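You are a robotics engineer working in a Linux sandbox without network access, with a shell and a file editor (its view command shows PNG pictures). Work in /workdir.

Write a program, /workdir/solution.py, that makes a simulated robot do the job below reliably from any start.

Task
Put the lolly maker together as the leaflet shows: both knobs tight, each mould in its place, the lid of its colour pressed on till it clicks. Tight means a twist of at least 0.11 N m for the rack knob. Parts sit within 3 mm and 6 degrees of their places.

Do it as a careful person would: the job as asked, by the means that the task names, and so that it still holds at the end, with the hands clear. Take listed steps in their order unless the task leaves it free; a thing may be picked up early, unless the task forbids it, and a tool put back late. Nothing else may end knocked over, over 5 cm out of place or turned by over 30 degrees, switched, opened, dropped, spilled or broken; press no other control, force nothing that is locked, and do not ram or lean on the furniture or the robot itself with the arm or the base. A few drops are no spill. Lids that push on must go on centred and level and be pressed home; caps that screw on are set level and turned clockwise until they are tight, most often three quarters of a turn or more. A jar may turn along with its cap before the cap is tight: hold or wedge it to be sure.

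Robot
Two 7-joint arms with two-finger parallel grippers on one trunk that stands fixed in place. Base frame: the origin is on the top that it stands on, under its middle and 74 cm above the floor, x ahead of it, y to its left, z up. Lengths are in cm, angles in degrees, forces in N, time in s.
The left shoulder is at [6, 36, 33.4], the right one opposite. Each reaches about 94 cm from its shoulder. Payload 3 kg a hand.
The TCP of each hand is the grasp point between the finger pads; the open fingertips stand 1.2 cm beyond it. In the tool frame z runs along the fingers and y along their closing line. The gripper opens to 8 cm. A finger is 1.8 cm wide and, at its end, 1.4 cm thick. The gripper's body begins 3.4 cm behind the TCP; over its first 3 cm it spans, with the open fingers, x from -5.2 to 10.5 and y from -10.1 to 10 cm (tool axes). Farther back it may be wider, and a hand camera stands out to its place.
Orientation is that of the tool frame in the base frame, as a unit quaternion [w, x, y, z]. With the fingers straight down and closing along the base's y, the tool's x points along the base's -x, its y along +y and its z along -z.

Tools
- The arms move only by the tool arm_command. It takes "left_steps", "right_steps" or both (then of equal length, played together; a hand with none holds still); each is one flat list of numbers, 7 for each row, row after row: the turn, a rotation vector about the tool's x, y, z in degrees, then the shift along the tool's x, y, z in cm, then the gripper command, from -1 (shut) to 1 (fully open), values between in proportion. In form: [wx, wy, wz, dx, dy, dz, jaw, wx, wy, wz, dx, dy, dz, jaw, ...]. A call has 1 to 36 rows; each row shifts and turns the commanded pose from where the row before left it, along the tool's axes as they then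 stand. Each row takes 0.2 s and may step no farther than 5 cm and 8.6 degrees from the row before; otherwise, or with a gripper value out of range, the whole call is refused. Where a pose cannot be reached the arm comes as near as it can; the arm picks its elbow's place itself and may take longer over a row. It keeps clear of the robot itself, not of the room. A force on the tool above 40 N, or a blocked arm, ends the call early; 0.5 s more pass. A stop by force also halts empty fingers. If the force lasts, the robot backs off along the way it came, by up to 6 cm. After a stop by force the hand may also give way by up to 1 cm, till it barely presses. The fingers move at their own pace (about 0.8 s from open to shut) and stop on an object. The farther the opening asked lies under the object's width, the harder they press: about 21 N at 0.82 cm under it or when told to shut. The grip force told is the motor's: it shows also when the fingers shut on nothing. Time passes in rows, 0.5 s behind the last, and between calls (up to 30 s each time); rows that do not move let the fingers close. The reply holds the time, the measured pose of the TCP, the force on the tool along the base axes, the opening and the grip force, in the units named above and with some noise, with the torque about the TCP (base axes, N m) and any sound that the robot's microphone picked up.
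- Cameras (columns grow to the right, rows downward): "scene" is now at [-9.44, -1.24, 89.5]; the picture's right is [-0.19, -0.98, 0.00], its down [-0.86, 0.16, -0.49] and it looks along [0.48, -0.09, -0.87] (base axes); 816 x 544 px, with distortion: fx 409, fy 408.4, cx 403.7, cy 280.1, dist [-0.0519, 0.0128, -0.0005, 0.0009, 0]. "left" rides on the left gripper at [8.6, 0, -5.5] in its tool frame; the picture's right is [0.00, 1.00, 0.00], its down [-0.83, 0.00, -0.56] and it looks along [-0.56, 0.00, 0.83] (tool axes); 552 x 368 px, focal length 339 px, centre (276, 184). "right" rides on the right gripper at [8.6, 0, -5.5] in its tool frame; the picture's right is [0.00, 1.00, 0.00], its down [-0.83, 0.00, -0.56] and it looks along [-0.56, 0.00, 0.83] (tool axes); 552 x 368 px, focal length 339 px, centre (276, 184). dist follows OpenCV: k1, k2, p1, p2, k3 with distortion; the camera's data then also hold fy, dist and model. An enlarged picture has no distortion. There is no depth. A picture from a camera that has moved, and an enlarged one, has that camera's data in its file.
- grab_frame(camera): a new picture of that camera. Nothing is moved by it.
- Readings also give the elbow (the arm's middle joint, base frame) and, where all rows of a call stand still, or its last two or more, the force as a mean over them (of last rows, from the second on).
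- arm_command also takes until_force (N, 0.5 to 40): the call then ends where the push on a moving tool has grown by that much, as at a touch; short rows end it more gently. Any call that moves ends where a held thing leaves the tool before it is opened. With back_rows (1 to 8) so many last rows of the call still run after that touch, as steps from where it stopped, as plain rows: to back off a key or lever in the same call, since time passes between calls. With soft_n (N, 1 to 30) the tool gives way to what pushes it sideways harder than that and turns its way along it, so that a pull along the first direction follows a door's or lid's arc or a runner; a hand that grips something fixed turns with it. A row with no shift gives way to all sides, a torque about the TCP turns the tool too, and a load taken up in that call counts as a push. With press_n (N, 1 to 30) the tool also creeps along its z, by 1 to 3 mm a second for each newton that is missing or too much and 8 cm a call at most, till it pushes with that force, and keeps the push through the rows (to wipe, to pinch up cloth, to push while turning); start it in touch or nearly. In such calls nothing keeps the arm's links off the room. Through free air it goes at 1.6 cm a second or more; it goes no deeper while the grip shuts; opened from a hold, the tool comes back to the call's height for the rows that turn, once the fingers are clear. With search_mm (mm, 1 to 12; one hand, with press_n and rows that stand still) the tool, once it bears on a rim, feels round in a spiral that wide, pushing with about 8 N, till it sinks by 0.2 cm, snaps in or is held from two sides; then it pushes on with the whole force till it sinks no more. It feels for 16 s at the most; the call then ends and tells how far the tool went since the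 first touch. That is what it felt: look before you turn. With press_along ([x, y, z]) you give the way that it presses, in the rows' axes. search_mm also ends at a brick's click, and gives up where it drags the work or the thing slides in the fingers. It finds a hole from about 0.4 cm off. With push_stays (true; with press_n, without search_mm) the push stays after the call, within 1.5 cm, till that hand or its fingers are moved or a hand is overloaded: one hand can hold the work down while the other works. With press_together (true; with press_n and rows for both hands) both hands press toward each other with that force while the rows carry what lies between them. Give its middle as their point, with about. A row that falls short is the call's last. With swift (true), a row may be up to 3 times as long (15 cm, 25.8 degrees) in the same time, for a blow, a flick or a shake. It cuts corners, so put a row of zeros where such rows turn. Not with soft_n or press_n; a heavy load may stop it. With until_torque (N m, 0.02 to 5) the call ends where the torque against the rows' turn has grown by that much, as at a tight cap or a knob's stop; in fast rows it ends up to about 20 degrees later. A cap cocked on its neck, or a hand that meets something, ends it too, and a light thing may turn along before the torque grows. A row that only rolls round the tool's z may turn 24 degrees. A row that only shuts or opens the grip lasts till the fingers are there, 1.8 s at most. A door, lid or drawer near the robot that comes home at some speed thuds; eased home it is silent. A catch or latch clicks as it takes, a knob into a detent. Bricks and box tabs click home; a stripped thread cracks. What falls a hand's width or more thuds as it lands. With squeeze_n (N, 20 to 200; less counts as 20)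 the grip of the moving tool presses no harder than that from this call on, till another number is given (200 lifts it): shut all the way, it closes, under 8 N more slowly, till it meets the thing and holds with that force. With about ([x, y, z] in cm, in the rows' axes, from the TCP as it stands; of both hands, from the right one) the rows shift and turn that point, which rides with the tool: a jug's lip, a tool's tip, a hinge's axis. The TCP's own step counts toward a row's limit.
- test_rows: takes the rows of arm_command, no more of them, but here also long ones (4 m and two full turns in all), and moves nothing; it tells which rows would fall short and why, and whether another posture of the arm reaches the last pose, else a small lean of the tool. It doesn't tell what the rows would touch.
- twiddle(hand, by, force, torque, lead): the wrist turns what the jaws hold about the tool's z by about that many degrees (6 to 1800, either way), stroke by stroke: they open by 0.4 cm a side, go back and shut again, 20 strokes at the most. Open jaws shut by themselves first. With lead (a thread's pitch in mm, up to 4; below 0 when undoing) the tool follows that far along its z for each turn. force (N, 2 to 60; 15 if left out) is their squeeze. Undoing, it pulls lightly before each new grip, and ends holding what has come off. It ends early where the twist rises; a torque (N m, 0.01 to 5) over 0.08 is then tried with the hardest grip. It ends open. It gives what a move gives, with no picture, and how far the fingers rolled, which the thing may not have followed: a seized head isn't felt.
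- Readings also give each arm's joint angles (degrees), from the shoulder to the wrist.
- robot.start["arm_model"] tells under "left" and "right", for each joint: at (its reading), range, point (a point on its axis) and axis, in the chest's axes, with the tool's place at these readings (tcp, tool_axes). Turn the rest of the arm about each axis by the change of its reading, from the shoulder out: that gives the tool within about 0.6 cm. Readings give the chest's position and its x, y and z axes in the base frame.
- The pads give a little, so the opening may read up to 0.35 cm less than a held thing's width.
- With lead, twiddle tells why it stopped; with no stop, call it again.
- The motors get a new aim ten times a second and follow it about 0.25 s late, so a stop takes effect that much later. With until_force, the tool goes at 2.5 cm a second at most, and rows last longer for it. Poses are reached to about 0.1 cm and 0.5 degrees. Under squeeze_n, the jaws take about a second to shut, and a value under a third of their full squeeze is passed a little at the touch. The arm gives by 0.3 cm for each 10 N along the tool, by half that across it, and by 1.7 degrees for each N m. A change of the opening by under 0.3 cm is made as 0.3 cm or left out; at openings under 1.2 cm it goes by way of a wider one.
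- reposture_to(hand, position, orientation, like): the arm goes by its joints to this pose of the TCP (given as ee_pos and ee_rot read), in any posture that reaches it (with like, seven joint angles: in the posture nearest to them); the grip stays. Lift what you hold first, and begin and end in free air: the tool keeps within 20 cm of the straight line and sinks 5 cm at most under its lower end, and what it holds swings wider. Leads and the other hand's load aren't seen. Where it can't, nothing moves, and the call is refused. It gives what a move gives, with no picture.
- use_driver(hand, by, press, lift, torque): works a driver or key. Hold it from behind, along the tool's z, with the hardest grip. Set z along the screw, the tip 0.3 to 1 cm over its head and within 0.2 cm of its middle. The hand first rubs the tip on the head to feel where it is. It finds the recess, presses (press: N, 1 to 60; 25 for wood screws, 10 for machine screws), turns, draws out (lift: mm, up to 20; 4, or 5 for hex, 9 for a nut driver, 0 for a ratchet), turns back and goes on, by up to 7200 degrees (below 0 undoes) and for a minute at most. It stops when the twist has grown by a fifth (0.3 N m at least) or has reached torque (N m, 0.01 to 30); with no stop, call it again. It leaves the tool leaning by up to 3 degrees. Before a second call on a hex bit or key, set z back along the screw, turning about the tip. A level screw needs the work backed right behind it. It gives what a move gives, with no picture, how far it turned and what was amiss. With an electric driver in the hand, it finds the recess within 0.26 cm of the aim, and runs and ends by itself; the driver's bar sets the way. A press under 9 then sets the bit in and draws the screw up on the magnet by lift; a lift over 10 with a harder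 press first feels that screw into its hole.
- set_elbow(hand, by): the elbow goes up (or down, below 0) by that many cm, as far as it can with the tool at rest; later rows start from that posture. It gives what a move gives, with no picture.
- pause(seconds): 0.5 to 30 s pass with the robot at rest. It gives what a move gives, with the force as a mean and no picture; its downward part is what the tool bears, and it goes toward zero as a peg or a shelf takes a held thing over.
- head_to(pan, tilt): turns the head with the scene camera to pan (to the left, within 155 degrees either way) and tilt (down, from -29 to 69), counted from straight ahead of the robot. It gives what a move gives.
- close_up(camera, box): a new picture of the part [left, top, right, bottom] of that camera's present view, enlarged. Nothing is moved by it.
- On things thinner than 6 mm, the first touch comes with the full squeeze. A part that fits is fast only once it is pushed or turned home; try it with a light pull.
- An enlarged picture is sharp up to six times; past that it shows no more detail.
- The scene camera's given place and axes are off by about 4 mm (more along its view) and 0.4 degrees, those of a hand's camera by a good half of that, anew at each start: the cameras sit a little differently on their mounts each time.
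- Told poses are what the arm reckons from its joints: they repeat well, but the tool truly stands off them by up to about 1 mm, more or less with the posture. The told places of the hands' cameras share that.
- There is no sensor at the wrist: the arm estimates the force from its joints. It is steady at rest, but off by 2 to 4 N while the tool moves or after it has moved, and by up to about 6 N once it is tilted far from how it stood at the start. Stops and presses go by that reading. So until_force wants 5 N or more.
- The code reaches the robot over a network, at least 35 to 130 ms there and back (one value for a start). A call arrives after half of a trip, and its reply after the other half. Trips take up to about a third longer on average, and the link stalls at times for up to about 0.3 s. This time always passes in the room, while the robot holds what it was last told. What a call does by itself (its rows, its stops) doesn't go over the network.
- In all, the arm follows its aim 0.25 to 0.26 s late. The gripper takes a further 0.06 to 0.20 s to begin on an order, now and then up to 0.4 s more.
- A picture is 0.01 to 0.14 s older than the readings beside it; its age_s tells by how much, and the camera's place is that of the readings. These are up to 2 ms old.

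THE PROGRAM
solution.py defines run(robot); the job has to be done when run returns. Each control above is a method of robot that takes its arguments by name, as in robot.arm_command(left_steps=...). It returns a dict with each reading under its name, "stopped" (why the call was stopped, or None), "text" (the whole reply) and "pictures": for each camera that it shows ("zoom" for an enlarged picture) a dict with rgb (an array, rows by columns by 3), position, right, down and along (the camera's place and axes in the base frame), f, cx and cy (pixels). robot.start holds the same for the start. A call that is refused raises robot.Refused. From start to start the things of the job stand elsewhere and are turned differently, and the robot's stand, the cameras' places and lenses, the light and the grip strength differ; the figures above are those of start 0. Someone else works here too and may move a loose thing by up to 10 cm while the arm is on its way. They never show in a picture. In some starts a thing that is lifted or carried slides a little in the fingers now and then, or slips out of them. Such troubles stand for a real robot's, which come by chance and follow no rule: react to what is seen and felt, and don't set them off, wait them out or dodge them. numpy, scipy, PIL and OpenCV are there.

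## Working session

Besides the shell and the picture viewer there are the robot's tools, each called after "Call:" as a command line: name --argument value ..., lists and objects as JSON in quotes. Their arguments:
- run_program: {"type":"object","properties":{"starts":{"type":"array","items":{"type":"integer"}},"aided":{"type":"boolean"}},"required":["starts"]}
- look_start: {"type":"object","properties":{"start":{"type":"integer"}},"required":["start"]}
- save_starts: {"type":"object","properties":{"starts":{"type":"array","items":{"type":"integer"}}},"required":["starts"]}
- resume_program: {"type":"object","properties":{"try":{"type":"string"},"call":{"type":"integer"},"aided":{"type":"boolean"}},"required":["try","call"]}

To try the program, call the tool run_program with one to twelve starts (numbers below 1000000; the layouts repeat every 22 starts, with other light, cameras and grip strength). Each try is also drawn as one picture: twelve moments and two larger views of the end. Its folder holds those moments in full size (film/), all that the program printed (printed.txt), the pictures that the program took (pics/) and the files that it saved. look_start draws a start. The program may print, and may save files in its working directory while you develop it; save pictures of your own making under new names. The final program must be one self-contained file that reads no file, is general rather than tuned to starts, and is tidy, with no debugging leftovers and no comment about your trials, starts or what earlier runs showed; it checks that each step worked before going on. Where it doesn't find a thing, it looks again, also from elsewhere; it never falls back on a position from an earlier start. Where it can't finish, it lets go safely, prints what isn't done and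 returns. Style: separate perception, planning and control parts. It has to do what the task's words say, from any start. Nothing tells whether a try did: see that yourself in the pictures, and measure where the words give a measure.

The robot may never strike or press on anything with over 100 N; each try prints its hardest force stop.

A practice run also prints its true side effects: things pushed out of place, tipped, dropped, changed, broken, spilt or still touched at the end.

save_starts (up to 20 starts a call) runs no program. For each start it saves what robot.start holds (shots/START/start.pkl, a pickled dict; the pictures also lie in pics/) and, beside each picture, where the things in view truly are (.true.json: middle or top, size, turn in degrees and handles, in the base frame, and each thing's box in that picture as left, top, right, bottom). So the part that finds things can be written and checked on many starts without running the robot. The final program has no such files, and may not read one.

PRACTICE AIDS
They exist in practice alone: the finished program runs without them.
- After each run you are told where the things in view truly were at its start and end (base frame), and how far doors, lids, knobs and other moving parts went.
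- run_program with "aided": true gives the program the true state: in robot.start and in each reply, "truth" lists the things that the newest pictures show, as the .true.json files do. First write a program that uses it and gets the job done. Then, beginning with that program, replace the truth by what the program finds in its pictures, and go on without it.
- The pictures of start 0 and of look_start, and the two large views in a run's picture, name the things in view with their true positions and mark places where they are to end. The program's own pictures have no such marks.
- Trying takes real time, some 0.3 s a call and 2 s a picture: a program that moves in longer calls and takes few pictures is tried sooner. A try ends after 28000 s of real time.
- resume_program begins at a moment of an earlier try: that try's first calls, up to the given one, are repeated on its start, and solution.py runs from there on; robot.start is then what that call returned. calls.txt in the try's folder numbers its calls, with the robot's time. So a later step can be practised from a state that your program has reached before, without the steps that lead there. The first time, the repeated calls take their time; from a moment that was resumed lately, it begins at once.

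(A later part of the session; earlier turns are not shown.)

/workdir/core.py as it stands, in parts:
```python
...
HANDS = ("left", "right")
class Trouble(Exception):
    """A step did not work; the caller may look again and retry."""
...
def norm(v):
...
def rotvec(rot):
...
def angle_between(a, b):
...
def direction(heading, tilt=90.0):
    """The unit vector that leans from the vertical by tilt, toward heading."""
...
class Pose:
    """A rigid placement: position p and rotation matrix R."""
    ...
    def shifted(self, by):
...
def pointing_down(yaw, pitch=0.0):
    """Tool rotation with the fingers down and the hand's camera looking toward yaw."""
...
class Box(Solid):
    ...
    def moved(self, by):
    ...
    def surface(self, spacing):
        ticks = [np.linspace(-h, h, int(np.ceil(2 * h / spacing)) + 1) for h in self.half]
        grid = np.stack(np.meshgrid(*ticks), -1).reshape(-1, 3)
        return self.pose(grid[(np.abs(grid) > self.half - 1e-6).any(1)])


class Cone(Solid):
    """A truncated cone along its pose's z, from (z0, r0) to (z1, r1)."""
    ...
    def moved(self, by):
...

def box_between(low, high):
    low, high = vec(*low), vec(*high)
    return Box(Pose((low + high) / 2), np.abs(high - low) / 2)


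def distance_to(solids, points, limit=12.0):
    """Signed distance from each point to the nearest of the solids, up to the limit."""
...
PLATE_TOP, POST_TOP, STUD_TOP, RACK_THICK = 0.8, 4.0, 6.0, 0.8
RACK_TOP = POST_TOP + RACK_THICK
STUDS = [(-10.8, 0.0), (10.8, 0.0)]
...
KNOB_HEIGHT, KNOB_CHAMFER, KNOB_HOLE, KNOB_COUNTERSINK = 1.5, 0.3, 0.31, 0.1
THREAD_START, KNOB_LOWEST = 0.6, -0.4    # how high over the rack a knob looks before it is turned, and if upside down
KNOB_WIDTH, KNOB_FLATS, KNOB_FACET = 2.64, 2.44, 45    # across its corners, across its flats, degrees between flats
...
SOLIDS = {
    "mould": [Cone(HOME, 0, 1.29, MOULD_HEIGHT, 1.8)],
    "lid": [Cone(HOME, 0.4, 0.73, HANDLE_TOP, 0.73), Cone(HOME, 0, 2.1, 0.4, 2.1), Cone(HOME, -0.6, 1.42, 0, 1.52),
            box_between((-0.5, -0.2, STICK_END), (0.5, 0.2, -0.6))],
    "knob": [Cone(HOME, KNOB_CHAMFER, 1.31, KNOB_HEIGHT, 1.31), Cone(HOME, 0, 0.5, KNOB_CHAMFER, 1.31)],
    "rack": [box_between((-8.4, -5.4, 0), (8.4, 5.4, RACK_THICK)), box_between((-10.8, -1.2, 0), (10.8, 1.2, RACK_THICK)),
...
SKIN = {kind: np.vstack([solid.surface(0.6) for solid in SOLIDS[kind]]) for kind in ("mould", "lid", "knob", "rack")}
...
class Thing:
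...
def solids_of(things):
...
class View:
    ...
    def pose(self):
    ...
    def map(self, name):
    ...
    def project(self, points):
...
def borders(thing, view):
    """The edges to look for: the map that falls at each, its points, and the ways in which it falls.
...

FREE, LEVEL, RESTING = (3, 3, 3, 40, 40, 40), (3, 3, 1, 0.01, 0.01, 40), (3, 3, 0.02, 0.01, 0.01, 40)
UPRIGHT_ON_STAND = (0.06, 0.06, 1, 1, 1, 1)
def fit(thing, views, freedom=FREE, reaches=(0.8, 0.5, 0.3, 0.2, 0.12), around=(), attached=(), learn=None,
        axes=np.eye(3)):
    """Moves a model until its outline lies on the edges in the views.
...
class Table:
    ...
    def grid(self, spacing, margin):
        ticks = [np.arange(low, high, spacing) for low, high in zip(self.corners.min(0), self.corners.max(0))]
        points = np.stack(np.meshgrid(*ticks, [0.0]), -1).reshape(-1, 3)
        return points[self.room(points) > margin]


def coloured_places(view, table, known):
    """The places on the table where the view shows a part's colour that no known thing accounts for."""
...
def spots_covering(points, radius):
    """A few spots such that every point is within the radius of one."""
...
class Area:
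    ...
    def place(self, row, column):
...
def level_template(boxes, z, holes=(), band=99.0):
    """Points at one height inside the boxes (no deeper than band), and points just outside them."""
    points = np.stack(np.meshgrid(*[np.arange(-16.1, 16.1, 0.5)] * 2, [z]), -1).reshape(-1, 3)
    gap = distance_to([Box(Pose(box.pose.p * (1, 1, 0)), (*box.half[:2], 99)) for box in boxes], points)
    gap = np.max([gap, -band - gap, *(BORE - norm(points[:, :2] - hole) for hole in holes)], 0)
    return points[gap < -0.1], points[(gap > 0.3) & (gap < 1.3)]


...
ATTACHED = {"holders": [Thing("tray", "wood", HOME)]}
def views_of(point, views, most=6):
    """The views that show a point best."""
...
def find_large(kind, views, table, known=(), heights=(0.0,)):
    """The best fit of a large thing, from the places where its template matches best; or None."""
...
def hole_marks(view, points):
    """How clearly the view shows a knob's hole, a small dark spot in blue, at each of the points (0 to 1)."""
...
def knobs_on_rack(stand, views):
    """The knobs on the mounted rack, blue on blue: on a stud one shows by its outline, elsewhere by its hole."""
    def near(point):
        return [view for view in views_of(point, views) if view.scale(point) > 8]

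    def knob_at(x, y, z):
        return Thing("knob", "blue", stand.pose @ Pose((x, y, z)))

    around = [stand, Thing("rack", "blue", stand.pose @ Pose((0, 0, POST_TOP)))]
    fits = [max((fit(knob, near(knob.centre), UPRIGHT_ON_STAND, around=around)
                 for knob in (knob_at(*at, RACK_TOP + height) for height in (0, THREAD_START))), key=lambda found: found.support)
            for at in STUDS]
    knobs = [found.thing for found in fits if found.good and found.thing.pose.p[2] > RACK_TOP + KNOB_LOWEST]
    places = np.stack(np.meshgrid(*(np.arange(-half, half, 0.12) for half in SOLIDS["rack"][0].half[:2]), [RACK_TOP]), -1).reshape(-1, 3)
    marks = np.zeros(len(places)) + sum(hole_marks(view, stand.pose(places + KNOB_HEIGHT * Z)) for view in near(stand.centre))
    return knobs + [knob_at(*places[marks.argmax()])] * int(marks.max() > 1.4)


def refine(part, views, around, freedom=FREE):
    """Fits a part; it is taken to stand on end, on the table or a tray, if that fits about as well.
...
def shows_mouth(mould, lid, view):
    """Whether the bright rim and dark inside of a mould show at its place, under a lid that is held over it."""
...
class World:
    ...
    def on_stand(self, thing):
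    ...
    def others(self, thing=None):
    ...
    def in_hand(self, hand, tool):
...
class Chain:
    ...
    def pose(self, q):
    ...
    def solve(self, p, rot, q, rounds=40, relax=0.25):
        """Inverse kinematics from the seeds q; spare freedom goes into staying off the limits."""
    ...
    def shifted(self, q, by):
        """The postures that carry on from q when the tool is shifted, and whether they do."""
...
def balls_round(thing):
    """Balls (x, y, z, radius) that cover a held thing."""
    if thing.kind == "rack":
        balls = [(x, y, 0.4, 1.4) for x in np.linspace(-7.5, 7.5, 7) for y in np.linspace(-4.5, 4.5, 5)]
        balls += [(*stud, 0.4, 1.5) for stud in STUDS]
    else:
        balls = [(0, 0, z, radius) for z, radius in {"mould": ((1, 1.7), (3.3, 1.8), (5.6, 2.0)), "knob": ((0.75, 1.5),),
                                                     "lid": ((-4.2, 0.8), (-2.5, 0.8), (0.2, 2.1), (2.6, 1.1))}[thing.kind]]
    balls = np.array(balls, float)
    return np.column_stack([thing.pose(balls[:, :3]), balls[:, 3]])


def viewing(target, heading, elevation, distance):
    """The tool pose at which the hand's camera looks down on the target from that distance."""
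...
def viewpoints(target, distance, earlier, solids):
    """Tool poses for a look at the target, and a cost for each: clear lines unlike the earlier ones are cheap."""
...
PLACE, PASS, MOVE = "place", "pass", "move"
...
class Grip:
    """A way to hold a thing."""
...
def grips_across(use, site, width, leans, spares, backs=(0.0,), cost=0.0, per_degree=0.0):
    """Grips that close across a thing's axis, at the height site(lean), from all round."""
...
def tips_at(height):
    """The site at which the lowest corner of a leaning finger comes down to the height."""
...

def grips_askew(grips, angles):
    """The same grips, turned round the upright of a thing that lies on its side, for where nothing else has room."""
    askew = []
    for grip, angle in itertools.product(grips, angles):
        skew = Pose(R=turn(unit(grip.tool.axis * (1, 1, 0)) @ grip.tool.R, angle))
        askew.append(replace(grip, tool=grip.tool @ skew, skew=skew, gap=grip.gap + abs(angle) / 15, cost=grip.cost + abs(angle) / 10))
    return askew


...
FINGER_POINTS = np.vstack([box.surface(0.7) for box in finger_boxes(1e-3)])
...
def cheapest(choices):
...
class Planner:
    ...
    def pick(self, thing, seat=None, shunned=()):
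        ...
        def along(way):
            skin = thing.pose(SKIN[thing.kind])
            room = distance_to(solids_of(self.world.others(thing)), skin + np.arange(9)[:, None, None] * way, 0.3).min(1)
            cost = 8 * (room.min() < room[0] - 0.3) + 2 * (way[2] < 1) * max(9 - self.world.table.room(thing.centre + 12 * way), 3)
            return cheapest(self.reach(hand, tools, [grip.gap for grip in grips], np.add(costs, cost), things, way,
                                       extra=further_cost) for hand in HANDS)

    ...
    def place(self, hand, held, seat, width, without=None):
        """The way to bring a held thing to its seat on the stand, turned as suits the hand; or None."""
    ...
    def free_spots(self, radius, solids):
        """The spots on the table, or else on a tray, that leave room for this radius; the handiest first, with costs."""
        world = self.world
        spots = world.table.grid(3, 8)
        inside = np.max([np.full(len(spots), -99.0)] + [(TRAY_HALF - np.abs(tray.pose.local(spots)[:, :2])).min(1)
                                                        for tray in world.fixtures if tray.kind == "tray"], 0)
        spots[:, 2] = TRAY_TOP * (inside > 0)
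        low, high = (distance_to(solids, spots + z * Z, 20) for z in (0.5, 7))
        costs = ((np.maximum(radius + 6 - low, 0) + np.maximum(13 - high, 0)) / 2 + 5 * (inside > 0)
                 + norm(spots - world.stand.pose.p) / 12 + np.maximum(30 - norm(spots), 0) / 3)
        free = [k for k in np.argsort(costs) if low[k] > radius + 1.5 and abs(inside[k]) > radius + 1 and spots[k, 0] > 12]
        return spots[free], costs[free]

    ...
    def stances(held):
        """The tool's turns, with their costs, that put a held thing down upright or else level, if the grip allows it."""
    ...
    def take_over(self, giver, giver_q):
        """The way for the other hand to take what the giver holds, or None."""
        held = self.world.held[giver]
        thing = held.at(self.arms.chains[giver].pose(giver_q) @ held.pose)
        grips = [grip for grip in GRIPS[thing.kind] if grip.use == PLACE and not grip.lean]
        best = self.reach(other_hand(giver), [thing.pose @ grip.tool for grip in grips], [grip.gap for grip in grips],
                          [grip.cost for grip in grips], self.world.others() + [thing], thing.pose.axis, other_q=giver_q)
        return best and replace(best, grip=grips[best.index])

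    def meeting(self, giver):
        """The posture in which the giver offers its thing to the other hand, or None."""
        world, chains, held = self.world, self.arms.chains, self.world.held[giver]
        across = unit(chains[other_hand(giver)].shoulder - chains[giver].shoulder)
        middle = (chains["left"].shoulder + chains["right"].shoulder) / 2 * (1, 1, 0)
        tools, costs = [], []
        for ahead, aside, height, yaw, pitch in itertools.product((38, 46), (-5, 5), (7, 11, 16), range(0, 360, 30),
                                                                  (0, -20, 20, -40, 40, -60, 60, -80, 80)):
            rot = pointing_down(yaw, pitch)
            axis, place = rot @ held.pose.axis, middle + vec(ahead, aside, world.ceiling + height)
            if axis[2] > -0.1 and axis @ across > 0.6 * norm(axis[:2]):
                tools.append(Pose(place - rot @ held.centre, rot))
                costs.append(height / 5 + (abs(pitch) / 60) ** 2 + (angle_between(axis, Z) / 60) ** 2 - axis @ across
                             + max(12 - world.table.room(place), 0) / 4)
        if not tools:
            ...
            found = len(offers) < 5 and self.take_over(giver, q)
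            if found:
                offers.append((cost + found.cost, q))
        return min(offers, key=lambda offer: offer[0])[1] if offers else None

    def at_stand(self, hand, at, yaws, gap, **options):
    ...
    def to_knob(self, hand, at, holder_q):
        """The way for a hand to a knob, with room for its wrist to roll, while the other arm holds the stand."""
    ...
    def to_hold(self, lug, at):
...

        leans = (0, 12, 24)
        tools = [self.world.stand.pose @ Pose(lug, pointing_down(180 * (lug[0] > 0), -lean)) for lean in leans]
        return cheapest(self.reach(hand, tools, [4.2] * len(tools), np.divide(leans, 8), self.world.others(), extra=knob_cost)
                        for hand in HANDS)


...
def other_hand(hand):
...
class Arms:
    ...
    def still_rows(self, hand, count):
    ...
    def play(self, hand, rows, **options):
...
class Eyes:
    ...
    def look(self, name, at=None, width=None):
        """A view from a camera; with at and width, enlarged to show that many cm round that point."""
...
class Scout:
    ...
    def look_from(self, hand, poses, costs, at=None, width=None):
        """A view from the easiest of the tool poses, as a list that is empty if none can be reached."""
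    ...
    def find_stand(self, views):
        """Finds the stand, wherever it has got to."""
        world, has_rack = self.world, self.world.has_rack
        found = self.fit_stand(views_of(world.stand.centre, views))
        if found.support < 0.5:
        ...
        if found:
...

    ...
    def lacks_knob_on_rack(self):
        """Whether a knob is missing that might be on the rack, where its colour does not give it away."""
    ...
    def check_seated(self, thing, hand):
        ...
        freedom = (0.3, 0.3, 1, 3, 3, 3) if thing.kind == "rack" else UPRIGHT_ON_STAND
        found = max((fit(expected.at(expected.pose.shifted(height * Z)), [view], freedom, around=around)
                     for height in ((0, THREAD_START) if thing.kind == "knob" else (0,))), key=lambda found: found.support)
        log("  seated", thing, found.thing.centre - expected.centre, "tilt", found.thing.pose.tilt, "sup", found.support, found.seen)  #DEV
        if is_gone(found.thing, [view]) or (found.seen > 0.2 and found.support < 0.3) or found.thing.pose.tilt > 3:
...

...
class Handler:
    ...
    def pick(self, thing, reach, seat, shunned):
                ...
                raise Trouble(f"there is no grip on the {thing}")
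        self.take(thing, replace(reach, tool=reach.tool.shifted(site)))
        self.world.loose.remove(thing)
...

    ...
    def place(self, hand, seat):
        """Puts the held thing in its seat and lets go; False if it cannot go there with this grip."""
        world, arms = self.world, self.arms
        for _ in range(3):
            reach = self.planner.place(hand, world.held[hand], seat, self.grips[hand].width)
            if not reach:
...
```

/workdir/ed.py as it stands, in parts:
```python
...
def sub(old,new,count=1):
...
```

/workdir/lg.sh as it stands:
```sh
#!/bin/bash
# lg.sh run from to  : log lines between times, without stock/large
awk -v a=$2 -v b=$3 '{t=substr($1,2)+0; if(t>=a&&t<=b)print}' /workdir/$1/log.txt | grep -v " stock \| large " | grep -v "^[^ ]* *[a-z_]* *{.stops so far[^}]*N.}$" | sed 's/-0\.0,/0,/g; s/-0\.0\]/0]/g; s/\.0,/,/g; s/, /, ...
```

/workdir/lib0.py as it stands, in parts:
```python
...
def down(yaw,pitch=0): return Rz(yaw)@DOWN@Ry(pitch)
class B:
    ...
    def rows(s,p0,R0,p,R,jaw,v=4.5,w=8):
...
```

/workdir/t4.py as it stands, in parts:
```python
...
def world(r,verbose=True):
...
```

```bash
cd /workdir; awk 'length>120 && !/#DEV/ {print FILENAME":"FNR":"$0}' src/*.py | sed 's/^src\///; s/_[a-z]*\.py//'
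```

```text
05:31:    "rack": [box_between((-8.4, -5.4, 0), (8.4, 5.4, RACK_THICK)), box_between((-10.8, -1.2, 0), (10.8, 1.2, RACK_THICK)),
10:173:        order = cv2.convexHull((flat[:, :2] / np.maximum(flat[:, 2:], 0.02)).astype(np.float32), returnPoints=False)[:, 0]
10:291:        edges = [(k, view, piece, *edge) for k, view in enumerate(views) for piece in pieces for edge in borders(piece, view)]
10:321:            step = np.linalg.solve(rows.T @ (weight[:, None] * rows) + prior, rows.T @ (weight * misses) - prior @ state)
12:33:        return [box_between((past, -150, 0), (past + 40, 150, height)).moved(edge) for past, height in ((2, 19), (9, 40))]
12:181:                  rings((2.0, 2.6), (1.8, -3.0), (3.0, 0.2), (0, 4.6), (0, -6.0)), (0, 15, 45, 70, 85, 100, 115, 130, 155)),
12:190:    axes = np.array([direction(heading, tilt) for tilt in tilts for heading in range(0, 360, 20 if tilt % 180 else 360)])
12:229:    marks = sum(hole_marks(view, knob.centre + middle * axes) * (axes @ unit(view.pose.p - knob.centre) > 0.3) for view in views)
12:247:                 for knob in (knob_at(*at, RACK_TOP + height) for height in (0, THREAD_START))), key=lambda found: found.support)
12:250:    places = np.stack(np.meshgrid(*(np.arange(-half, half, 0.12) for half in SOLIDS["rack"][0].half[:2]), [RACK_TOP]), -1).reshape(-1, 3)
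12:251:    marks = np.zeros(len(places)) + sum(hole_marks(view, stand.pose(places + KNOB_HEIGHT * Z)) for view in near(stand.centre))
12:292:    """Whether the views show clearly that a thing is not where it was; of the things around, the leaflet may hide it."""
12:309:    return [Thing(kind, colour, pose) for lump in lumps for kind in (("knob",) if colour == "blue" else ("mould", "lid"))
12:320:    found = [part for part in remembered if sum(view.scale(part.centre) > 9 for view in views_of(part.centre, views)) < 2]
12:340:                rated = [(gain * (0.5 + f.support), f) for gain, share, f in rated if gain > 5 and share > (0.15 if f.good else 0.35)]
12:360:    shifts, swings = map(np.array, zip(*(((x, 0, z), swung) for x in ticks for z in ticks for swung in range(-100, 101, 10))))
12:362:    uv = [view.project(tool(held(np.vstack([inside, outside])) @ np.swapaxes(rots, 1, 2) + shifts[:, None])) for view in views]
15:21:        return [thing for thing in (self.leaflet, self.stand) if thing] + self.fixtures + [*map(self.on_stand, self.mounted)]
20:112:MAST = [Cone(axis_pose((0, 0, 0), Z), 0, 6.0, 8, 6.0), Cone(axis_pose((0, 0, 0), unit(vec(-0.15, 0, 1))), 0, 5.0, 95, 5.0)]
20:238:        balls = [(0, 0, z, radius) for z, radius in {"mould": ((1, 1.7), (3.3, 1.8), (5.6, 2.0)), "knob": ((0.75, 1.5),),
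20:239:                                                     "lid": ((-4.2, 0.8), (-2.5, 0.8), (0.2, 2.1), (2.6, 1.1))}[thing.kind]]
25:33:                 cost + abs(lean) / 14 * (use == PLACE) + (abs(lean) - leans[0]) * per_degree + spares[0] - spare + 2.5 * back, lean)
25:49:        grips.append(Grip(MOVE, square @ skew, width, gap, cost + (abs(nod) + abs(twist)) / 20 + gaps[0] - gap, skew=skew))
25:58:        askew.append(replace(grip, tool=grip.tool @ skew, skew=skew, gap=grip.gap + abs(angle) / 15, cost=grip.cost + abs(angle) / 10))
25:67:             # A knob that has fallen over is turned up by a hand that leans one way to take it and the other to set it down.
25:68:             *grips_across(MOVE, lambda lean: 0.9, KNOB_WIDTH, (45, 60, 75, 90), (2.2, 1.2), (0.3, 0.6, 0.9), per_degree=0.15),
25:69:             *grips_across(MOVE, lambda lean: KNOB_HEIGHT - tips_at(0.25)(180 - lean), KNOB_WIDTH, (135, 150, 180), (2.2, 1.2),
25:75:              *grips_askew(grips_across(MOVE, lambda lean: 1.8, 3.1, (115, 130, 137), (1.2,), (0.6,)), (-32, -20, 20, 32)),
25:212:            room = distance_to(solids_of(self.world.others(thing)), skin + np.arange(9)[:, None, None] * way, 0.3).min(1)
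25:213:            cost = 8 * (room.min() < room[0] - 0.3) + 2 * (way[2] < 1) * max(9 - self.world.table.room(thing.centre + 12 * way), 3)
25:223:        """The loose things that bar the grip which would serve if the thing lay alone, if it costs less than the limit."""
25:231:        rooms = {other: distance_to(swept, other.pose(SKIN[other.kind])).min() for other in self.world.loose if other is not thing}
25:243:        """The spots on the table, or else on a tray, that leave room for this radius; the handiest first, with costs."""
25:252:        free = [k for k in np.argsort(costs) if low[k] > radius + 1.5 and abs(inside[k]) > radius + 1 and spots[k, 0] > 12]
25:257:        """The tool's turns, with their costs, that put a held thing down upright or else level, if the grip allows it."""
25:274:        poses = [(Pose(-(rot @ held.centre) * (1, 1, 0) - min((skin @ rot[2]).min(), (FINGER_POINTS @ rot[2]).min() - 0.2) * Z,
25:292:                          [grip.cost for grip in grips], self.world.others() + [thing], thing.pose.axis, other_q=giver_q)
25:334:            reach = self.to_knob(other_hand(hold.hand), at, chain.shifted(hold.q, hold.tool.p - chain.pose(hold.q).p)[0][0])
25:339:        return cheapest(self.reach(hand, tools, [4.2] * len(tools), np.divide(leans, 8), self.world.others(), extra=knob_cost)
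30:69:        return self.play(hand, self.still_rows(hand, 6), press_n=force, press_along=(-self.pose(hand).R[2]).tolist(), **options)
40:37:            views += self.look_from(hand, *viewpoints(point, distance, [*earlier, *views], solids_of(self.world.standing)))
40:42:        order = sorted(((self.handiest(spot, distance), spot) for spot in spots), key=lambda entry: (entry[0], entry[1][1]))
40:87:                poses = [viewing(middle + aside * direction(yaw + 135), yaw + heading + more, elevation, distance + farther)
40:90:            found = fit(world.stand, views, (3, 3, 0.05, 0.05, 0.05, 40), (1.2, 0.8, 0.5, 0.3, 0.2, 0.12, 0.1), learn=camera)
40:118:        found = fit(world.stand, views, (0.6, 0.6, 0.02, 0.01, 0.01, 3), around=world.loose + held, attached=world.mounted)
40:140:            found = find_large("rack" if has_rack else "stand", views, world.table, [world.leaflet], (POST_TOP * has_rack,))
40:152:            views += self.look_from(hand, [viewing(middle, yaw + heading, 38, d) for d in (28, 34, 40)], (0, 1, 2), middle, 28)
40:166:            poses = [viewing(panel, world.leaflet.pose.yaw + 90 + aside, elevation, distance) for aside, elevation in ways]
40:201:                    spots = spots_covering(np.vstack([coloured_places(view, world.table, world.others()) for view in views]), 9)[:4]
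40:214:        remembered = [thing for thing in world.loose if thing not in racks and not (thing.kind == "knob" and world.is_on_stand(thing))]
40:218:            world.loose = [refine(found.thing, views_of(found.thing.centre, views), (), (1, 1, 1, 5, 5, 5)).thing] if found else racks
40:227:        """Finds the lids' holders on their tray, and the other tray; those that the views show badly stay as they were."""
40:234:            fixtures += [piece for thing in before for piece in (thing, *(other.at(thing.pose) for other in ATTACHED.get(kind, ())))]
40:274:                     for height in ((0, THREAD_START) if thing.kind == "knob" else (0,))), key=lambda found: found.support)
40:283:        return not shows_mouth(self.world.on_stand(mould), self.world.in_hand(hand, self.arms.pose(hand)), self.eyes.look(hand))
45:103:            site = thing.pose(site if thing.kind == "rack" else site * Z) - before.pose(site if thing.kind == "rack" else site * Z)
45:104:            turned = norm(rotvec(before.pose.R.T @ thing.pose.R)) if thing.kind == "rack" else angle_between(thing.pose.axis, before.pose.axis)
45:240:        """Goes down to the goal, or until the held thing bears on something twice at one height; returns that height."""
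45:255:        """Presses on a knob that bears on its stud's tip, and only if that fails feels round; returns how far it sank."""
50:23:    steps += [Step("knob", "blue", Pose((*stud, RACK_TOP)), f"the {side} knob") for stud, side in zip(STUDS, ("left", "right"))]
50:110:            raise Trouble(f"there is no grip on any {step.kind} for it" if things else f"no {step.kind} for it is to be found")
```

```bash
cd /workdir; cat > _e.py <<'E'
from ed import *
S=[
('''RACK_THICK)), box_between((-10.8, -1.2, 0), (10.8, 1.2, RACK_THICK)),
''','''RACK_THICK)),
             box_between((-10.8, -1.2, 0), (10.8, 1.2, RACK_THICK)),
'''),
('''        order = cv2.convexHull((flat[:, :2] / np.maximum(flat[:, 2:], 0.02)).astype(np.float32), returnPoints=False)[:, 0]
''','''        flat = flat[:, :2] / np.maximum(flat[:, 2:], 0.02)
        order = cv2.convexHull(flat.astype(np.float32), returnPoints=False)[:, 0]
'''),
('''for k, view in enumerate(views) for piece in pieces for edge in borders(piece, view)]''','''for k, view in enumerate(views)
                 for piece in pieces for edge in borders(piece, view)]'''),
('''            step = np.linalg.solve(rows.T @ (weight[:, None] * rows) + prior, rows.T @ (weight * misses) - prior @ state)
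''','''            weighted = rows.T * weight
            step = np.linalg.solve(weighted @ rows + prior, weighted @ misses - prior @ state)
'''),
('''height)).moved(edge) for past, height in''','''height)).moved(edge)
                for past, height in'''),
('''(0, 4.6), (0, -6.0)), (0, 15, 45''','''(0, 4.6), (0, -6.0)),
                  (0, 15, 45'''),
('''for tilt in tilts for heading in range(0, 360, 20 if''','''for tilt in tilts
                     for heading in range(0, 360, 20 if'''),
('''knob.centre) > 0.3) for view in views)''','''knob.centre) > 0.3)
                for view in views)'''),
('''    around = [stand, Thing("rack", "blue", stand.pose @ Pose((0, 0, POST_TOP)))]
    fits = [max((fit(knob, near(knob.centre), UPRIGHT_ON_STAND, around=around)
                 for knob in (knob_at(*at, RACK_TOP + height) for height in (0, THREAD_START))), key=lambda found: found.support)
            for at in STUDS]
''','''    def on_stud(x, y):
        starts = [knob_at(x, y, RACK_TOP + height) for height in (0, THREAD_START)]
        return best_fit(fit(knob, near(knob.centre), UPRIGHT_ON_STAND, around=around) for knob in starts)

    around = [stand, Thing("rack", "blue", stand.pose @ Pose((0, 0, POST_TOP)))]
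    fits = [on_stud(*at) for at in STUDS]
'''),
('''    places = np.stack(np.meshgrid(*(np.arange(-half, half, 0.12) for half in SOLIDS["rack"][0].half[:2]), [RACK_TOP]), -1).reshape(-1, 3)
    marks = np.zeros(len(places)) + sum(hole_marks(view, stand.pose(places + KNOB_HEIGHT * Z)) for view in near(stand.centre))
''','''    places = lattice(*(np.arange(-half, half, 0.12) for half in SOLIDS["rack"][0].half[:2]), [RACK_TOP])
    tops = stand.pose(places + KNOB_HEIGHT * Z)
    marks = sum((hole_marks(view, tops) for view in near(stand.centre)), np.zeros(len(places)))
'''),
('''def box_between(low, high):''','''def lattice(xs, ys, zs):
    return np.stack(np.meshgrid(xs, ys, zs), -1).reshape(-1, 3)


def box_between(low, high):'''),
('''        ticks = [np.linspace(-h, h, int(np.ceil(2 * h / spacing)) + 1) for h in self.half]
        grid = np.stack(np.meshgrid(*ticks), -1).reshape(-1, 3)
''','''        grid = lattice(*(np.linspace(-h, h, int(np.ceil(2 * h / spacing)) + 1) for h in self.half))
'''),
('np.stack(np.meshgrid(*ticks, [0.0]), -1).reshape(-1, 3)','lattice(*ticks, [0.0])'),
('np.stack(np.meshgrid(*[np.arange(-16.1, 16.1, 0.5)] * 2, [z]), -1).reshape(-1, 3)','lattice(*[np.arange(-16.1, 16.1, 0.5)] * 2, [z])'),
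('''FREE, LEVEL, RESTING =''','''def best_fit(fits):
    return max(fits, key=lambda found: found.support)


FREE, LEVEL, RESTING ='''),
('''"""Whether the views show clearly that a thing is not where it was; of the things around, the leaflet may hide it."""''','''"""Whether the views show clearly that a thing is not where it was, nor just behind the leaflet."""'''),
('''    return [Thing(kind, colour, pose) for lump in lumps for kind in (("knob",) if colour == "blue" else ("mould", "lid"))
''','''    kinds = ("knob",) if colour == "blue" else ("mould", "lid")
    return [Thing(kind, colour, pose) for lump in lumps for kind in kinds
'''),
('''for part in remembered if sum(view.scale''','''for part in remembered
             if sum(view.scale'''),
('''for gain, share, f in rated if gain > 5''','''for gain, share, f in rated
                         if gain > 5'''),
('''for x in ticks for z in ticks for swung in range(-100''','''for x in ticks for z in ticks
                                         for swung in range(-100'''),
('''    uv = [view.project(tool(held(np.vstack([inside, outside])) @ np.swapaxes(rots, 1, 2) + shifts[:, None])) for view in views]
''','''    probes = tool(held(np.vstack([inside, outside])) @ np.swapaxes(rots, 1, 2) + shifts[:, None])
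    uv = [view.project(probes) for view in views]
'''),
('''        return [thing for thing in (self.leaflet, self.stand) if thing] + self.fixtures + [*map(self.on_stand, self.mounted)]
''','''        return [*filter(None, (self.leaflet, self.stand)), *self.fixtures, *map(self.on_stand, self.mounted)]
'''),
('''0, 6.0, 8, 6.0), Cone(axis_pose''','''0, 6.0, 8, 6.0),
        Cone(axis_pose'''),
('''        balls = [(0, 0, z, radius) for z, radius in {"mould": ((1, 1.7), (3.3, 1.8), (5.6, 2.0)), "knob": ((0.75, 1.5),),
                                                     "lid": ((-4.2, 0.8), (-2.5, 0.8), (0.2, 2.1), (2.6, 1.1))}[thing.kind]]
''','''        along_axis = {"mould": ((1, 1.7), (3.3, 1.8), (5.6, 2.0)), "knob": ((0.75, 1.5),),
                      "lid": ((-4.2, 0.8), (-2.5, 0.8), (0.2, 2.1), (2.6, 1.1))}
        balls = [(0, 0, z, radius) for z, radius in along_axis[thing.kind]]
'''),
('''* per_degree + spares[0] - spare + 2.5 * back, lean)''','''* per_degree
                 + spares[0] - spare + 2.5 * back, lean)'''),
('''        grips.append(Grip(MOVE, square @ skew, width, gap, cost + (abs(nod) + abs(twist)) / 20 + gaps[0] - gap, skew=skew))
''','''        extra = (abs(nod) + abs(twist)) / 20 + gaps[0] - gap
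        grips.append(Grip(MOVE, square @ skew, width, gap, cost + extra, skew=skew))
'''),
('''gap=grip.gap + abs(angle) / 15, cost=grip.cost''','''gap=grip.gap + abs(angle) / 15,
                             cost=grip.cost'''),
('''             # A knob that has fallen over is turned up by a hand that leans one way to take it and the other to set it down.
             *grips_across(MOVE, lambda lean: 0.9, KNOB_WIDTH, (45, 60, 75, 90), (2.2, 1.2), (0.3, 0.6, 0.9), per_degree=0.15),
             *grips_across(MOVE, lambda lean: KNOB_HEIGHT - tips_at(0.25)(180 - lean), KNOB_WIDTH, (135, 150, 180), (2.2, 1.2),
                           (0.0, 0.3), per_degree=0.15)],
''','''             # To turn a fallen knob up, the hand leans one way to take it and the other way to set it down.
             *grips_across(MOVE, lambda lean: 0.9, KNOB_WIDTH, (45, 60, 75, 90), (2.2, 1.2), (0.3, 0.6, 0.9),
                           per_degree=0.15),
             *grips_across(MOVE, lambda lean: KNOB_HEIGHT - tips_at(0.25)(180 - lean), KNOB_WIDTH, (135, 150, 180),
                           (2.2, 1.2), (0.0, 0.3), per_degree=0.15)],
'''),
('def grips_askew(grips, angles):','def grips_askew(grips):'),
('itertools.product(grips, angles)','itertools.product(grips, (-32, -20, 20, 32))'),
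('(1.2,), (0.6,)), (-32, -20, 20, 32)),\n              *grips_askew','(1.2,), (0.6,))),\n              *grips_askew'),
('(1.2,), (0.6,)), (-32, -20, 20, 32)),','(1.2,), (0.6,))),'),
('''            skin = thing.pose(SKIN[thing.kind])
            room = distance_to(solids_of(self.world.others(thing)), skin + np.arange(9)[:, None, None] * way, 0.3).min(1)
            cost = 8 * (room.min() < room[0] - 0.3) + 2 * (way[2] < 1) * max(9 - self.world.table.room(thing.centre + 12 * way), 3)
''','''            swept = thing.pose(SKIN[thing.kind]) + np.arange(9)[:, None, None] * way
            room = distance_to(solids_of(self.world.others(thing)), swept, 0.3).min(1)
            cost = (8 * (room.min() < room[0] - 0.3)
                    + 2 * (way[2] < 1) * max(9 - self.world.table.room(thing.centre + 12 * way), 3))
'''),
('''"""The loose things that bar the grip which would serve if the thing lay alone, if it costs less than the limit."""''','''"""The loose things that bar the grip which would serve if the thing lay alone, if it costs under the limit."""'''),
('''.min() for other in self.world.loose if other is not thing}''','''.min()
                 for other in self.world.loose if other is not thing}'''),
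('''"""The spots on the table, or else on a tray, that leave room for this radius; the handiest first, with costs."""''','''"""The spots on the table or a tray that leave room for this radius; the handiest first, with costs."""'''),
('''for k in np.argsort(costs) if low[k]''','''for k in np.argsort(costs)
                if low[k]'''),
('''"""The tool's turns, with their costs, that put a held thing down upright or else level, if the grip allows it."""''','''"""The tool's turns, with their costs, that put a held thing down upright or else level."""'''),
('''        poses = [(Pose(-(rot @ held.centre) * (1, 1, 0) - min((skin @ rot[2]).min(), (FINGER_POINTS @ rot[2]).min() - 0.2) * Z,
                       rot), cost) for rot, cost in self.stances(held)]
''','''
        def resting(rot):
            lowest = min((skin @ rot[2]).min(), (FINGER_POINTS @ rot[2]).min() - 0.2)
            return Pose(-(rot @ held.centre) * (1, 1, 0) - lowest * Z, rot)

        poses = [(resting(rot), cost) for rot, cost in self.stances(held)]
'''),
('''        best = self.reach(other_hand(giver), [thing.pose @ grip.tool for grip in grips], [grip.gap for grip in grips],
                          [grip.cost for grip in grips], self.world.others() + [thing], thing.pose.axis, other_q=giver_q)
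''','''        choices = [(thing.pose @ grip.tool, grip.gap, grip.cost) for grip in grips]
        best = self.reach(other_hand(giver), *zip(*choices), self.world.others() + [thing], thing.pose.axis,
                          other_q=giver_q)
'''),
('''            reach = self.to_knob(other_hand(hold.hand), at, chain.shifted(hold.q, hold.tool.p - chain.pose(hold.q).p)[0][0])
''','''            holding = chain.shifted(hold.q, hold.tool.p - chain.pose(hold.q).p)[0][0]
            reach = self.to_knob(other_hand(hold.hand), at, holding)
'''),
('''        leans = (0, 12, 24)
        tools = [self.world.stand.pose @ Pose(lug, pointing_down(180 * (lug[0] > 0), -lean)) for lean in leans]
        return cheapest(self.reach(hand, tools, [4.2] * len(tools), np.divide(leans, 8), self.world.others(), extra=knob_cost)
                        for hand in HANDS)
''','''        choices = [(self.world.stand.pose @ Pose(lug, pointing_down(180 * (lug[0] > 0), -lean)), 4.2, lean / 8)
                   for lean in (0, 12, 24)]
        return cheapest(self.reach(hand, *zip(*choices), self.world.others(), extra=knob_cost) for hand in HANDS)
'''),
('''        return self.play(hand, self.still_rows(hand, 6), press_n=force, press_along=(-self.pose(hand).R[2]).tolist(), **options)
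''','''        down = -Z @ self.pose(hand).R
        return self.play(hand, self.still_rows(hand, 6), press_n=force, press_along=down.tolist(), **options)
'''),
('''            views += self.look_from(hand, *viewpoints(point, distance, [*earlier, *views], solids_of(self.world.standing)))
''','''            poses, costs = viewpoints(point, distance, [*earlier, *views], solids_of(self.world.standing))
            views += self.look_from(hand, poses, costs)
'''),
('''for spot in spots), key=lambda entry: (entry[0], entry[1][1]))''','''for spot in spots),
                       key=lambda entry: (entry[0], entry[1][1]))'''),
('''                poses = [viewing(middle + aside * direction(yaw + 135), yaw + heading + more, elevation, distance + farther)
''','''                target = middle + aside * direction(yaw + 135)
                poses = [viewing(target, yaw + heading + more, elevation, distance + farther)
'''),
('''0.2, 0.12, 0.1), learn=camera)''','''0.2, 0.12, 0.1),
                        learn=camera)'''),
('''around=world.loose + held, attached=world.mounted)''','''around=world.loose + held,
                    attached=world.mounted)'''),
('''        world, has_rack = self.world, self.world.has_rack
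''','''        world = self.world
'''),
('''            found = find_large("rack" if has_rack else "stand", views, world.table, [world.leaflet], (POST_TOP * has_rack,))
''','''            kind, height = ("rack", POST_TOP) if world.has_rack else ("stand", 0.0)
            found = find_large(kind, views, world.table, [world.leaflet], (height,))
'''),
('''            views += self.look_from(hand, [viewing(middle, yaw + heading, 38, d) for d in (28, 34, 40)], (0, 1, 2), middle, 28)
''','''            poses = [viewing(middle, yaw + heading, 38, distance) for distance in (28, 34, 40)]
            views += self.look_from(hand, poses, (0, 1, 2), middle, 28)
'''),
('''elevation, distance) for aside, elevation in ways]''','''elevation, distance)
                     for aside, elevation in ways]'''),
('''                    spots = spots_covering(np.vstack([coloured_places(view, world.table, world.others()) for view in views]), 9)[:4]
                    spots += [world.stand.centre] * self.lacks_knob_on_rack()
''','''                    places = np.vstack([coloured_places(view, world.table, world.others()) for view in views])
                    spots = spots_covering(places, 9)[:4] + [world.stand.centre] * self.lacks_knob_on_rack()
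'''),
('''for thing in world.loose if thing not in racks and''','''for thing in world.loose
                      if thing not in racks and'''),
('''            world.loose = [refine(found.thing, views_of(found.thing.centre, views), (), (1, 1, 1, 5, 5, 5)).thing] if found else racks
''','''            if found:
                racks = [refine(found.thing, views_of(found.thing.centre, views), (), (1, 1, 1, 5, 5, 5)).thing]
            world.loose += racks
'''),
('''"""Finds the lids' holders on their tray, and the other tray; those that the views show badly stay as they were."""''','''"""Finds the lids' holders on their tray, and the other tray; what the views show badly stays as it was."""'''),
('''            fixtures += [piece for thing in before for piece in (thing, *(other.at(thing.pose) for other in ATTACHED.get(kind, ())))]
''','''            for thing in before:
                fixtures += [thing, *(other.at(thing.pose) for other in ATTACHED.get(kind, ()))]
'''),
('''        found = max((fit(expected.at(expected.pose.shifted(height * Z)), [view], freedom, around=around)
                     for height in ((0, THREAD_START) if thing.kind == "knob" else (0,))), key=lambda found: found.support)
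''','''        found = best_fit(fit(expected.at(expected.pose.shifted(height * Z)), [view], freedom, around=around)
                         for height in ((0, THREAD_START) if thing.kind == "knob" else (0,)))
'''),
('''        return not shows_mouth(self.world.on_stand(mould), self.world.in_hand(hand, self.arms.pose(hand)), self.eyes.look(hand))
''','''        lid = self.world.in_hand(hand, self.arms.pose(hand))
        return not shows_mouth(self.world.on_stand(mould), lid, self.eyes.look(hand))
'''),
('''            site = thing.pose(site if thing.kind == "rack" else site * Z) - before.pose(site if thing.kind == "rack" else site * Z)
            turned = norm(rotvec(before.pose.R.T @ thing.pose.R)) if thing.kind == "rack" else angle_between(thing.pose.axis, before.pose.axis)
            if not tries_left or (norm(site) < 0.35 and turned < (1.5 if thing.kind == "rack" else 4)):
''','''            if thing.kind == "rack":
                turned = norm(rotvec(before.pose.R.T @ thing.pose.R)) > 1.5
            else:    # the others are round
                site, turned = site * Z, angle_between(thing.pose.axis, before.pose.axis) > 4
            shift = thing.pose(site) - before.pose(site)
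            if not tries_left or (norm(shift) < 0.35 and not turned):
'''),
('reach.tool.shifted(site)))','reach.tool.shifted(shift)))'),
('''"""Goes down to the goal, or until the held thing bears on something twice at one height; returns that height."""''','''"""Goes down to the goal, or until the held thing is stopped twice at one height; returns that height."""'''),
('''"""Presses on a knob that bears on its stud's tip, and only if that fails feels round; returns how far it sank."""''','''"""Presses a knob that bears on its stud's tip, and if that fails feels round; returns how far it sank."""'''),
('''f"the {side} knob") for stud''','''f"the {side} knob")
              for stud'''),
('''            raise Trouble(f"there is no grip on any {step.kind} for it" if things else f"no {step.kind} for it is to be found")
''','''            raise Trouble(f"no {step.kind} for it is to be {'got at' if things else 'found'}")
'''),
('''        world, arms = self.world, self.arms
        for _ in range(3):
            reach = self.planner.place(''','''        world = self.world
        for _ in range(3):
            reach = self.planner.place('''),
]
for a,b in S:
    try: sub(a,b)
    except AssertionError as e: print('FAIL',e)
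E
cp -r src /tmp/src_pre; python _e.py; awk 'length>120 && !/#DEV/ {print FILENAME":"FNR":"$0}' src/*.py; sleep 200; cat mk11.txt mk13.txt
```

```text
Trouble with the green mould at the front left: the right arm finds no way.
The lolly maker is put together.
11 sim 1246 real 256 clicked 6 knobs [2000, 2000]
[806] SIM falls green mould [64.89, 0.89, 1.78]
Trouble with the rack: the rack slipped out of the left hand.
Trouble with the rack: there is no grip on any rack for it.
Trouble with the rack: there is no grip on any rack for it.
Trouble with the rack: there is no grip on any rack for it.
Trouble with the rack: there is no grip on any rack for it.
Trouble with the rack: there is no grip on any rack for it.
Trouble with the rack: there is no grip on any rack for it.
Trouble with the rack: there is no grip on any rack for it.
Trouble with the rack: there is no grip on any rack for it.
Trouble with the rack: there is no grip on any rack for it.
Trouble with the rack: there is no grip on any rack for it.
Not done: the rack, the left knob, the right knob, the red mould at the back left, the yellow mould at the back middle, the green mould at the back right, the green mould at the front left, the red mould at the front middle, the yellow mould at the front right, the red lid at the back left, the yellow lid at the back middle, the green lid at the back right, the green lid at the front left, the red lid at the front middle, the yellow lid at the front right.
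19 sim 381 real 127 clicked 0 knobs []
[215] SIM slip rack
[215] SIM falls rack [49.19, 3.23, 10.93]
```

```bash
cd /workdir; ./lg.sh mk/19 200 260 200; grep "stock rack\|large rack" mk/19/log.txt | head; grep -n "falls" -B12 -A14 mock.py | cut -c1-220; grep -n -B8 TROUBLE mk/11/log.txt | cut -c1-200
```

```text
[201] confirm rack [22.29,-17.31,1.78] shift 0.01 sup 1.0 0.74 share 0.4
[201] joint [22.29,-17.31,1.79] tilt 0.0 sup 0.99
[206] advance left short [0,0,0.0] force [0,0,0.0]
[206] closed left gap 2.36 for 2.68 force [0,0,0.0]
[209] held [-0.01,-0.01,0.08] [-0.56,-0.3,-0.02] sup 0.75 0.27 gap 2.36
[209] STEP the rack
[209] place left [53.22,2.94,4.94] tilt 0.64 4.18 cost 1.04 [5.04,23.6,30.2,120.86,-17.43,40.23,-1.37]
[214] stand [0,0,0.0] 0.0 sup 0.0 0.0
[214] stand [-0.05,0.05,0.0] 0.03 sup 0.83 0.66
[214] held [0,-0.01,0.03] [-0.15,-0.04,-0.17] sup 0.75 0.27 gap 2.36
[215] SIM slip rack
[215] SIM falls rack [49.19,3.23,10.93]
[216] STOP the held thing left the tool 
[216] TROUBLE the rack slipped out of the left hand 
[241] stand [0.01,0,0.0] 0.03 sup 0.75 0.96
[241] mounted 0 loose 15
[241] STEP the rack
[241] TROUBLE there is no grip on any rack for it 
[253] stand [0.01,-0.01,0.0] 0.01 sup 0.95 0.64
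[253] mounted 0 loose 15
[253] STEP the rack
[253] TROUBLE there is no grip on any rack for it 
[187]   large rack [22.62, -17.26, 1.8] 45.0 0.800000011920929 -> [22.29, -17.31, 1.78] 44.99 0.99 0.95
[187]   stock rack [22.29, -17.31, 1.78] tilt 0.0 head 44.99
[241]   large rack [50.12, -2.26, 0.0] 0.0 0.7699999809265137 -> [50.07, -2.29, 0.78] -0.0 0.95 0.95
[241]   stock rack [50.07, -2.28, 0.79] tilt 0.0 head -0.0
[253]   large rack [50.12, -2.26, 0.0] 0.0 0.7400000095367432 -> [50.09, -2.28, 0.78] -0.02 0.94 0.99
[253]   stock rack [50.09, -2.27, 0.8] tilt 0.0 head -0.02
[269]   large rack [50.12, -2.26, 0.0] 0.0 0.7099999785423279 -> [50.08, -2.28, 0.77] -0.02 0.95 1.0
[269]   stock rack [50.06, -2.28, 0.79] tilt 0.0 head -0.02
[285]   large rack [50.12, -2.26, 0.0] 0.0 0.7099999785423279 -> [50.08, -2.28, 0.78] -0.02 0.95 1.0
[285]   stock rack [50.07, -2.28, 0.79] tilt 0.0 head -0.02
117-        L=s.stand.pose.inverse()@t.pose
118-        if t.kind=='knob' and s.stud(t) and L.p[2]<7 and L.tilt<20: s.spin[t]=0; t.pose=s.stand.pose@Pose((*s.stud(t),5.35)); return
119-        if t.kind=='knob' and s.stud(t) and L.p[2]<7.5 and L.tilt>160: t.pose=s.stand.pose@Pose((*s.stud(t),RACK_TOP+1.5),turn(X,180)); s.free=t; return
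120-        for k,z,at in [('mould',PLATE_TOP,h) for h in SEATS]+[('lid',7.4,h) for h in SEATS]+[('rack',POST_TOP,(0,0))]:
121-            if t.kind==k and norm(L.p[:2]-at)<.35 and L.p[2]<z+2.5 and L.tilt<8: t.pose=s.stand.pose@flat_pose(*at,z,np.round(L.yaw/180)*180 if k=='rack' else L.yaw); return
122-        P=t.pose(s.P[t.kind]); others=[o for o in s.things if o is not t]
123-        if min(P[:,2].min(),*(s.inside(o,P) for o in others))<.5 and (t.pose.tilt<10 or t.kind=='lid'): return
124-        if t.kind=='knob' and P[:,2].min()<1.6:
125-            ax=direction(heading_of(t.pose.axis),0 if t.pose.tilt<55 else 90 if t.pose.tilt<122 else 180); log('SIM knob settles',t.pose.tilt,P[:,2].min(),ax)
126-            t.pose=axis_pose(t.centre-.75*ax,ax); t.pose.p[2]-=t.pose(s.P[t.kind])[:,2].min()
127-            if min(s.inside(o,t.pose(s.P[t.kind])) for o in others)<-.02: t.pose.p[2]+=.8
128-            return
129:        log('SIM falls',t,t.centre)
130-        for k in range(300):
131-            ax=direction(s.rng.uniform(0,360),{'mould':86,'lid':115}.get(t.kind,0)); t.pose=axis_pose(t.centre+s.rng.normal(0,.5,3),ax); t.pose.p[2]-=t.pose(s.P[t.kind])[:,2].min()
132-            for z in (0,.8):
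133-                t.pose.p[2]+=z
134-                if min(s.inside(o,t.pose(s.P[t.kind])) for o in others)>-.02 and norm(s.stand.pose.local(t.centre)/(1.6,1,9))>11: return
135-    def jaw(s,h,j):
136-        g=(j+1)*4; tool=s.tool[h]
137-        if h in s.held:
138-            if g>s.gap[h]+.2:
139-                t=s.held.pop(h)[0]; s.gap[h]=g
140-                if not s.is_fixed(t) and not any(t is e[0] for e in s.held.values()): s.fall(t)
141-            return
142-        for t in s.things:
143-            if t.kind in s.P and g<s.gap[h]:
--
152-        R=np.reshape(steps,(-1,7))
153-        if len(R)>36 or (norm(R[:,3:6])>5).any() or ((norm(R[:,:3])>8.6)&((norm(R[:,:2])>1e-6)|(abs(R[:,2])>24)|(norm(R[:,3:6])>0.3))).any() or (abs(R[:,6])>1).any(): raise Refused('bad rows')
154-        return R
155-    def arm_command(s,left_steps=None,right_steps=None,until_force=None,until_torque=None,press_n=None,**o):
156-        for h,steps in (('left',left_steps),('right',right_steps)):
157-            if steps is None: continue
158-            own=s.held.get(h,(None,))[0]
159-            if press_n and press_n>15 and own and own.kind=='lid' and own.pose.p[2]<7.7 and own not in s.clicked: s.clicked.add(own); s.heard='snap'
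160-            for r in s.rows(h,steps):
161-                s.t+=.2; n=int(norm(r[3:6])/(.1 if until_force else 1.))+1; p0=s.tool[h]; d0=s.touch(h)[0] if np.any(r[:6]) else 0
162-                for k in range(1,n+1) if np.any(r[:6]) else ():
163-                    g=p0@Pose(r[3:6]*k/n,turn(r[:3],k/n)); q,ok=s.ch[h].solve(g.p[None],g.R[None],s.q[h][None],14,.03)
164:                    if not ok[0]: s.warn('falls short',h,s.calls); return s.reply('the arm fell short')
165-                    why=s.place(h,q[0],g)
166-                    if why: return s.reply(why)
167-                    d,a,b=s.touch(h); own=s.held.get(h,(None,))[0]
168-                    if until_torque and s.spin.get(own,0)>=2000: return s.reply('the twist at the wrist rose to the torque asked for')
169-                    if until_force and d<-.02 and d<d0-.01:
170-                        if own and own.kind=='lid' and getattr(b,'kind',0)=='mould' and norm(b.pose.local(own.pose.p)[:2])<.3: s.clicked.add(own); s.heard='snap'
171-                        log('   SIMTOUCH',d,a,b); return s.reply('the force on the tool rose')
172-                    if d<-.15: s.warn('collision',a,b,d,s.tool[h].p)
173-                s.jaw(h,r[6])
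174-        s.t+=.5
175-        return s.reply()
176-    def test_rows(s,**k): return {'text':''}
177-    def pause(s,seconds): s.t+=seconds; return s.reply()
178-    def reposture_to(s,hand,position,orientation,like):
426-[728]   stand [0.01, -0.01, 0.0] 0.01 sup 0.88 0.27
427-[728]   seated green mould [-0.01, -0.01, 0.04] tilt 0.03 sup 1.0 0.55
428-[728] STEP the green mould at the front left
429-[728]     test right [18.88, -38.8, 2.91] [-0.26, 0.07, -0.96] 
430-[728]     test right [18.88, -38.8, 2.91] [-0.26, 0.07, -0.96] 
431-[728]     test right [19.51, -37.07, 1.83] [-0.53, -0.45, -0.72] 
432-[728]     test right [19.51, -37.07, 1.83] [-0.6, -0.34, -0.72] 
433-[728] pick green mould [18.51, -38.7, 1.51] tilt 85.63 right move 0.0 6.6 8.0 cost 32.56 [43.57, 23.04, -69.13, 166.34, -137.52, -27.92, -36.42]
434:[728] TROUBLE the right arm finds no way 
```

```bash
cd /workdir; for r in runs/02[2-9]* runs/03[0-6]*; do grep -H "slipped out" $r/log.txt 2>/dev/null; done | cut -c1-120; echo; grep -h "closed .* for 2.68" runs/0*/log.txt | wc -l
```

```text
runs/026_start78/log.txt:[493] TROUBLE the yellow mould slipped out of the left hand 
runs/026_start78/log.txt:[838] TROUBLE the red lid slipped out of the left hand 
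runs/027_start94/log.txt:[1344] TROUBLE the yellow lid slipped out of the left hand 
runs/028_start99/log.txt:[244] TROUBLE the rack slipped out of the left hand 
runs/029_start102/log.txt:[810] TROUBLE the red mould slipped out of the left hand 
runs/036_start168/log.txt:[671] TROUBLE the knob slipped out of the left hand 

60
```

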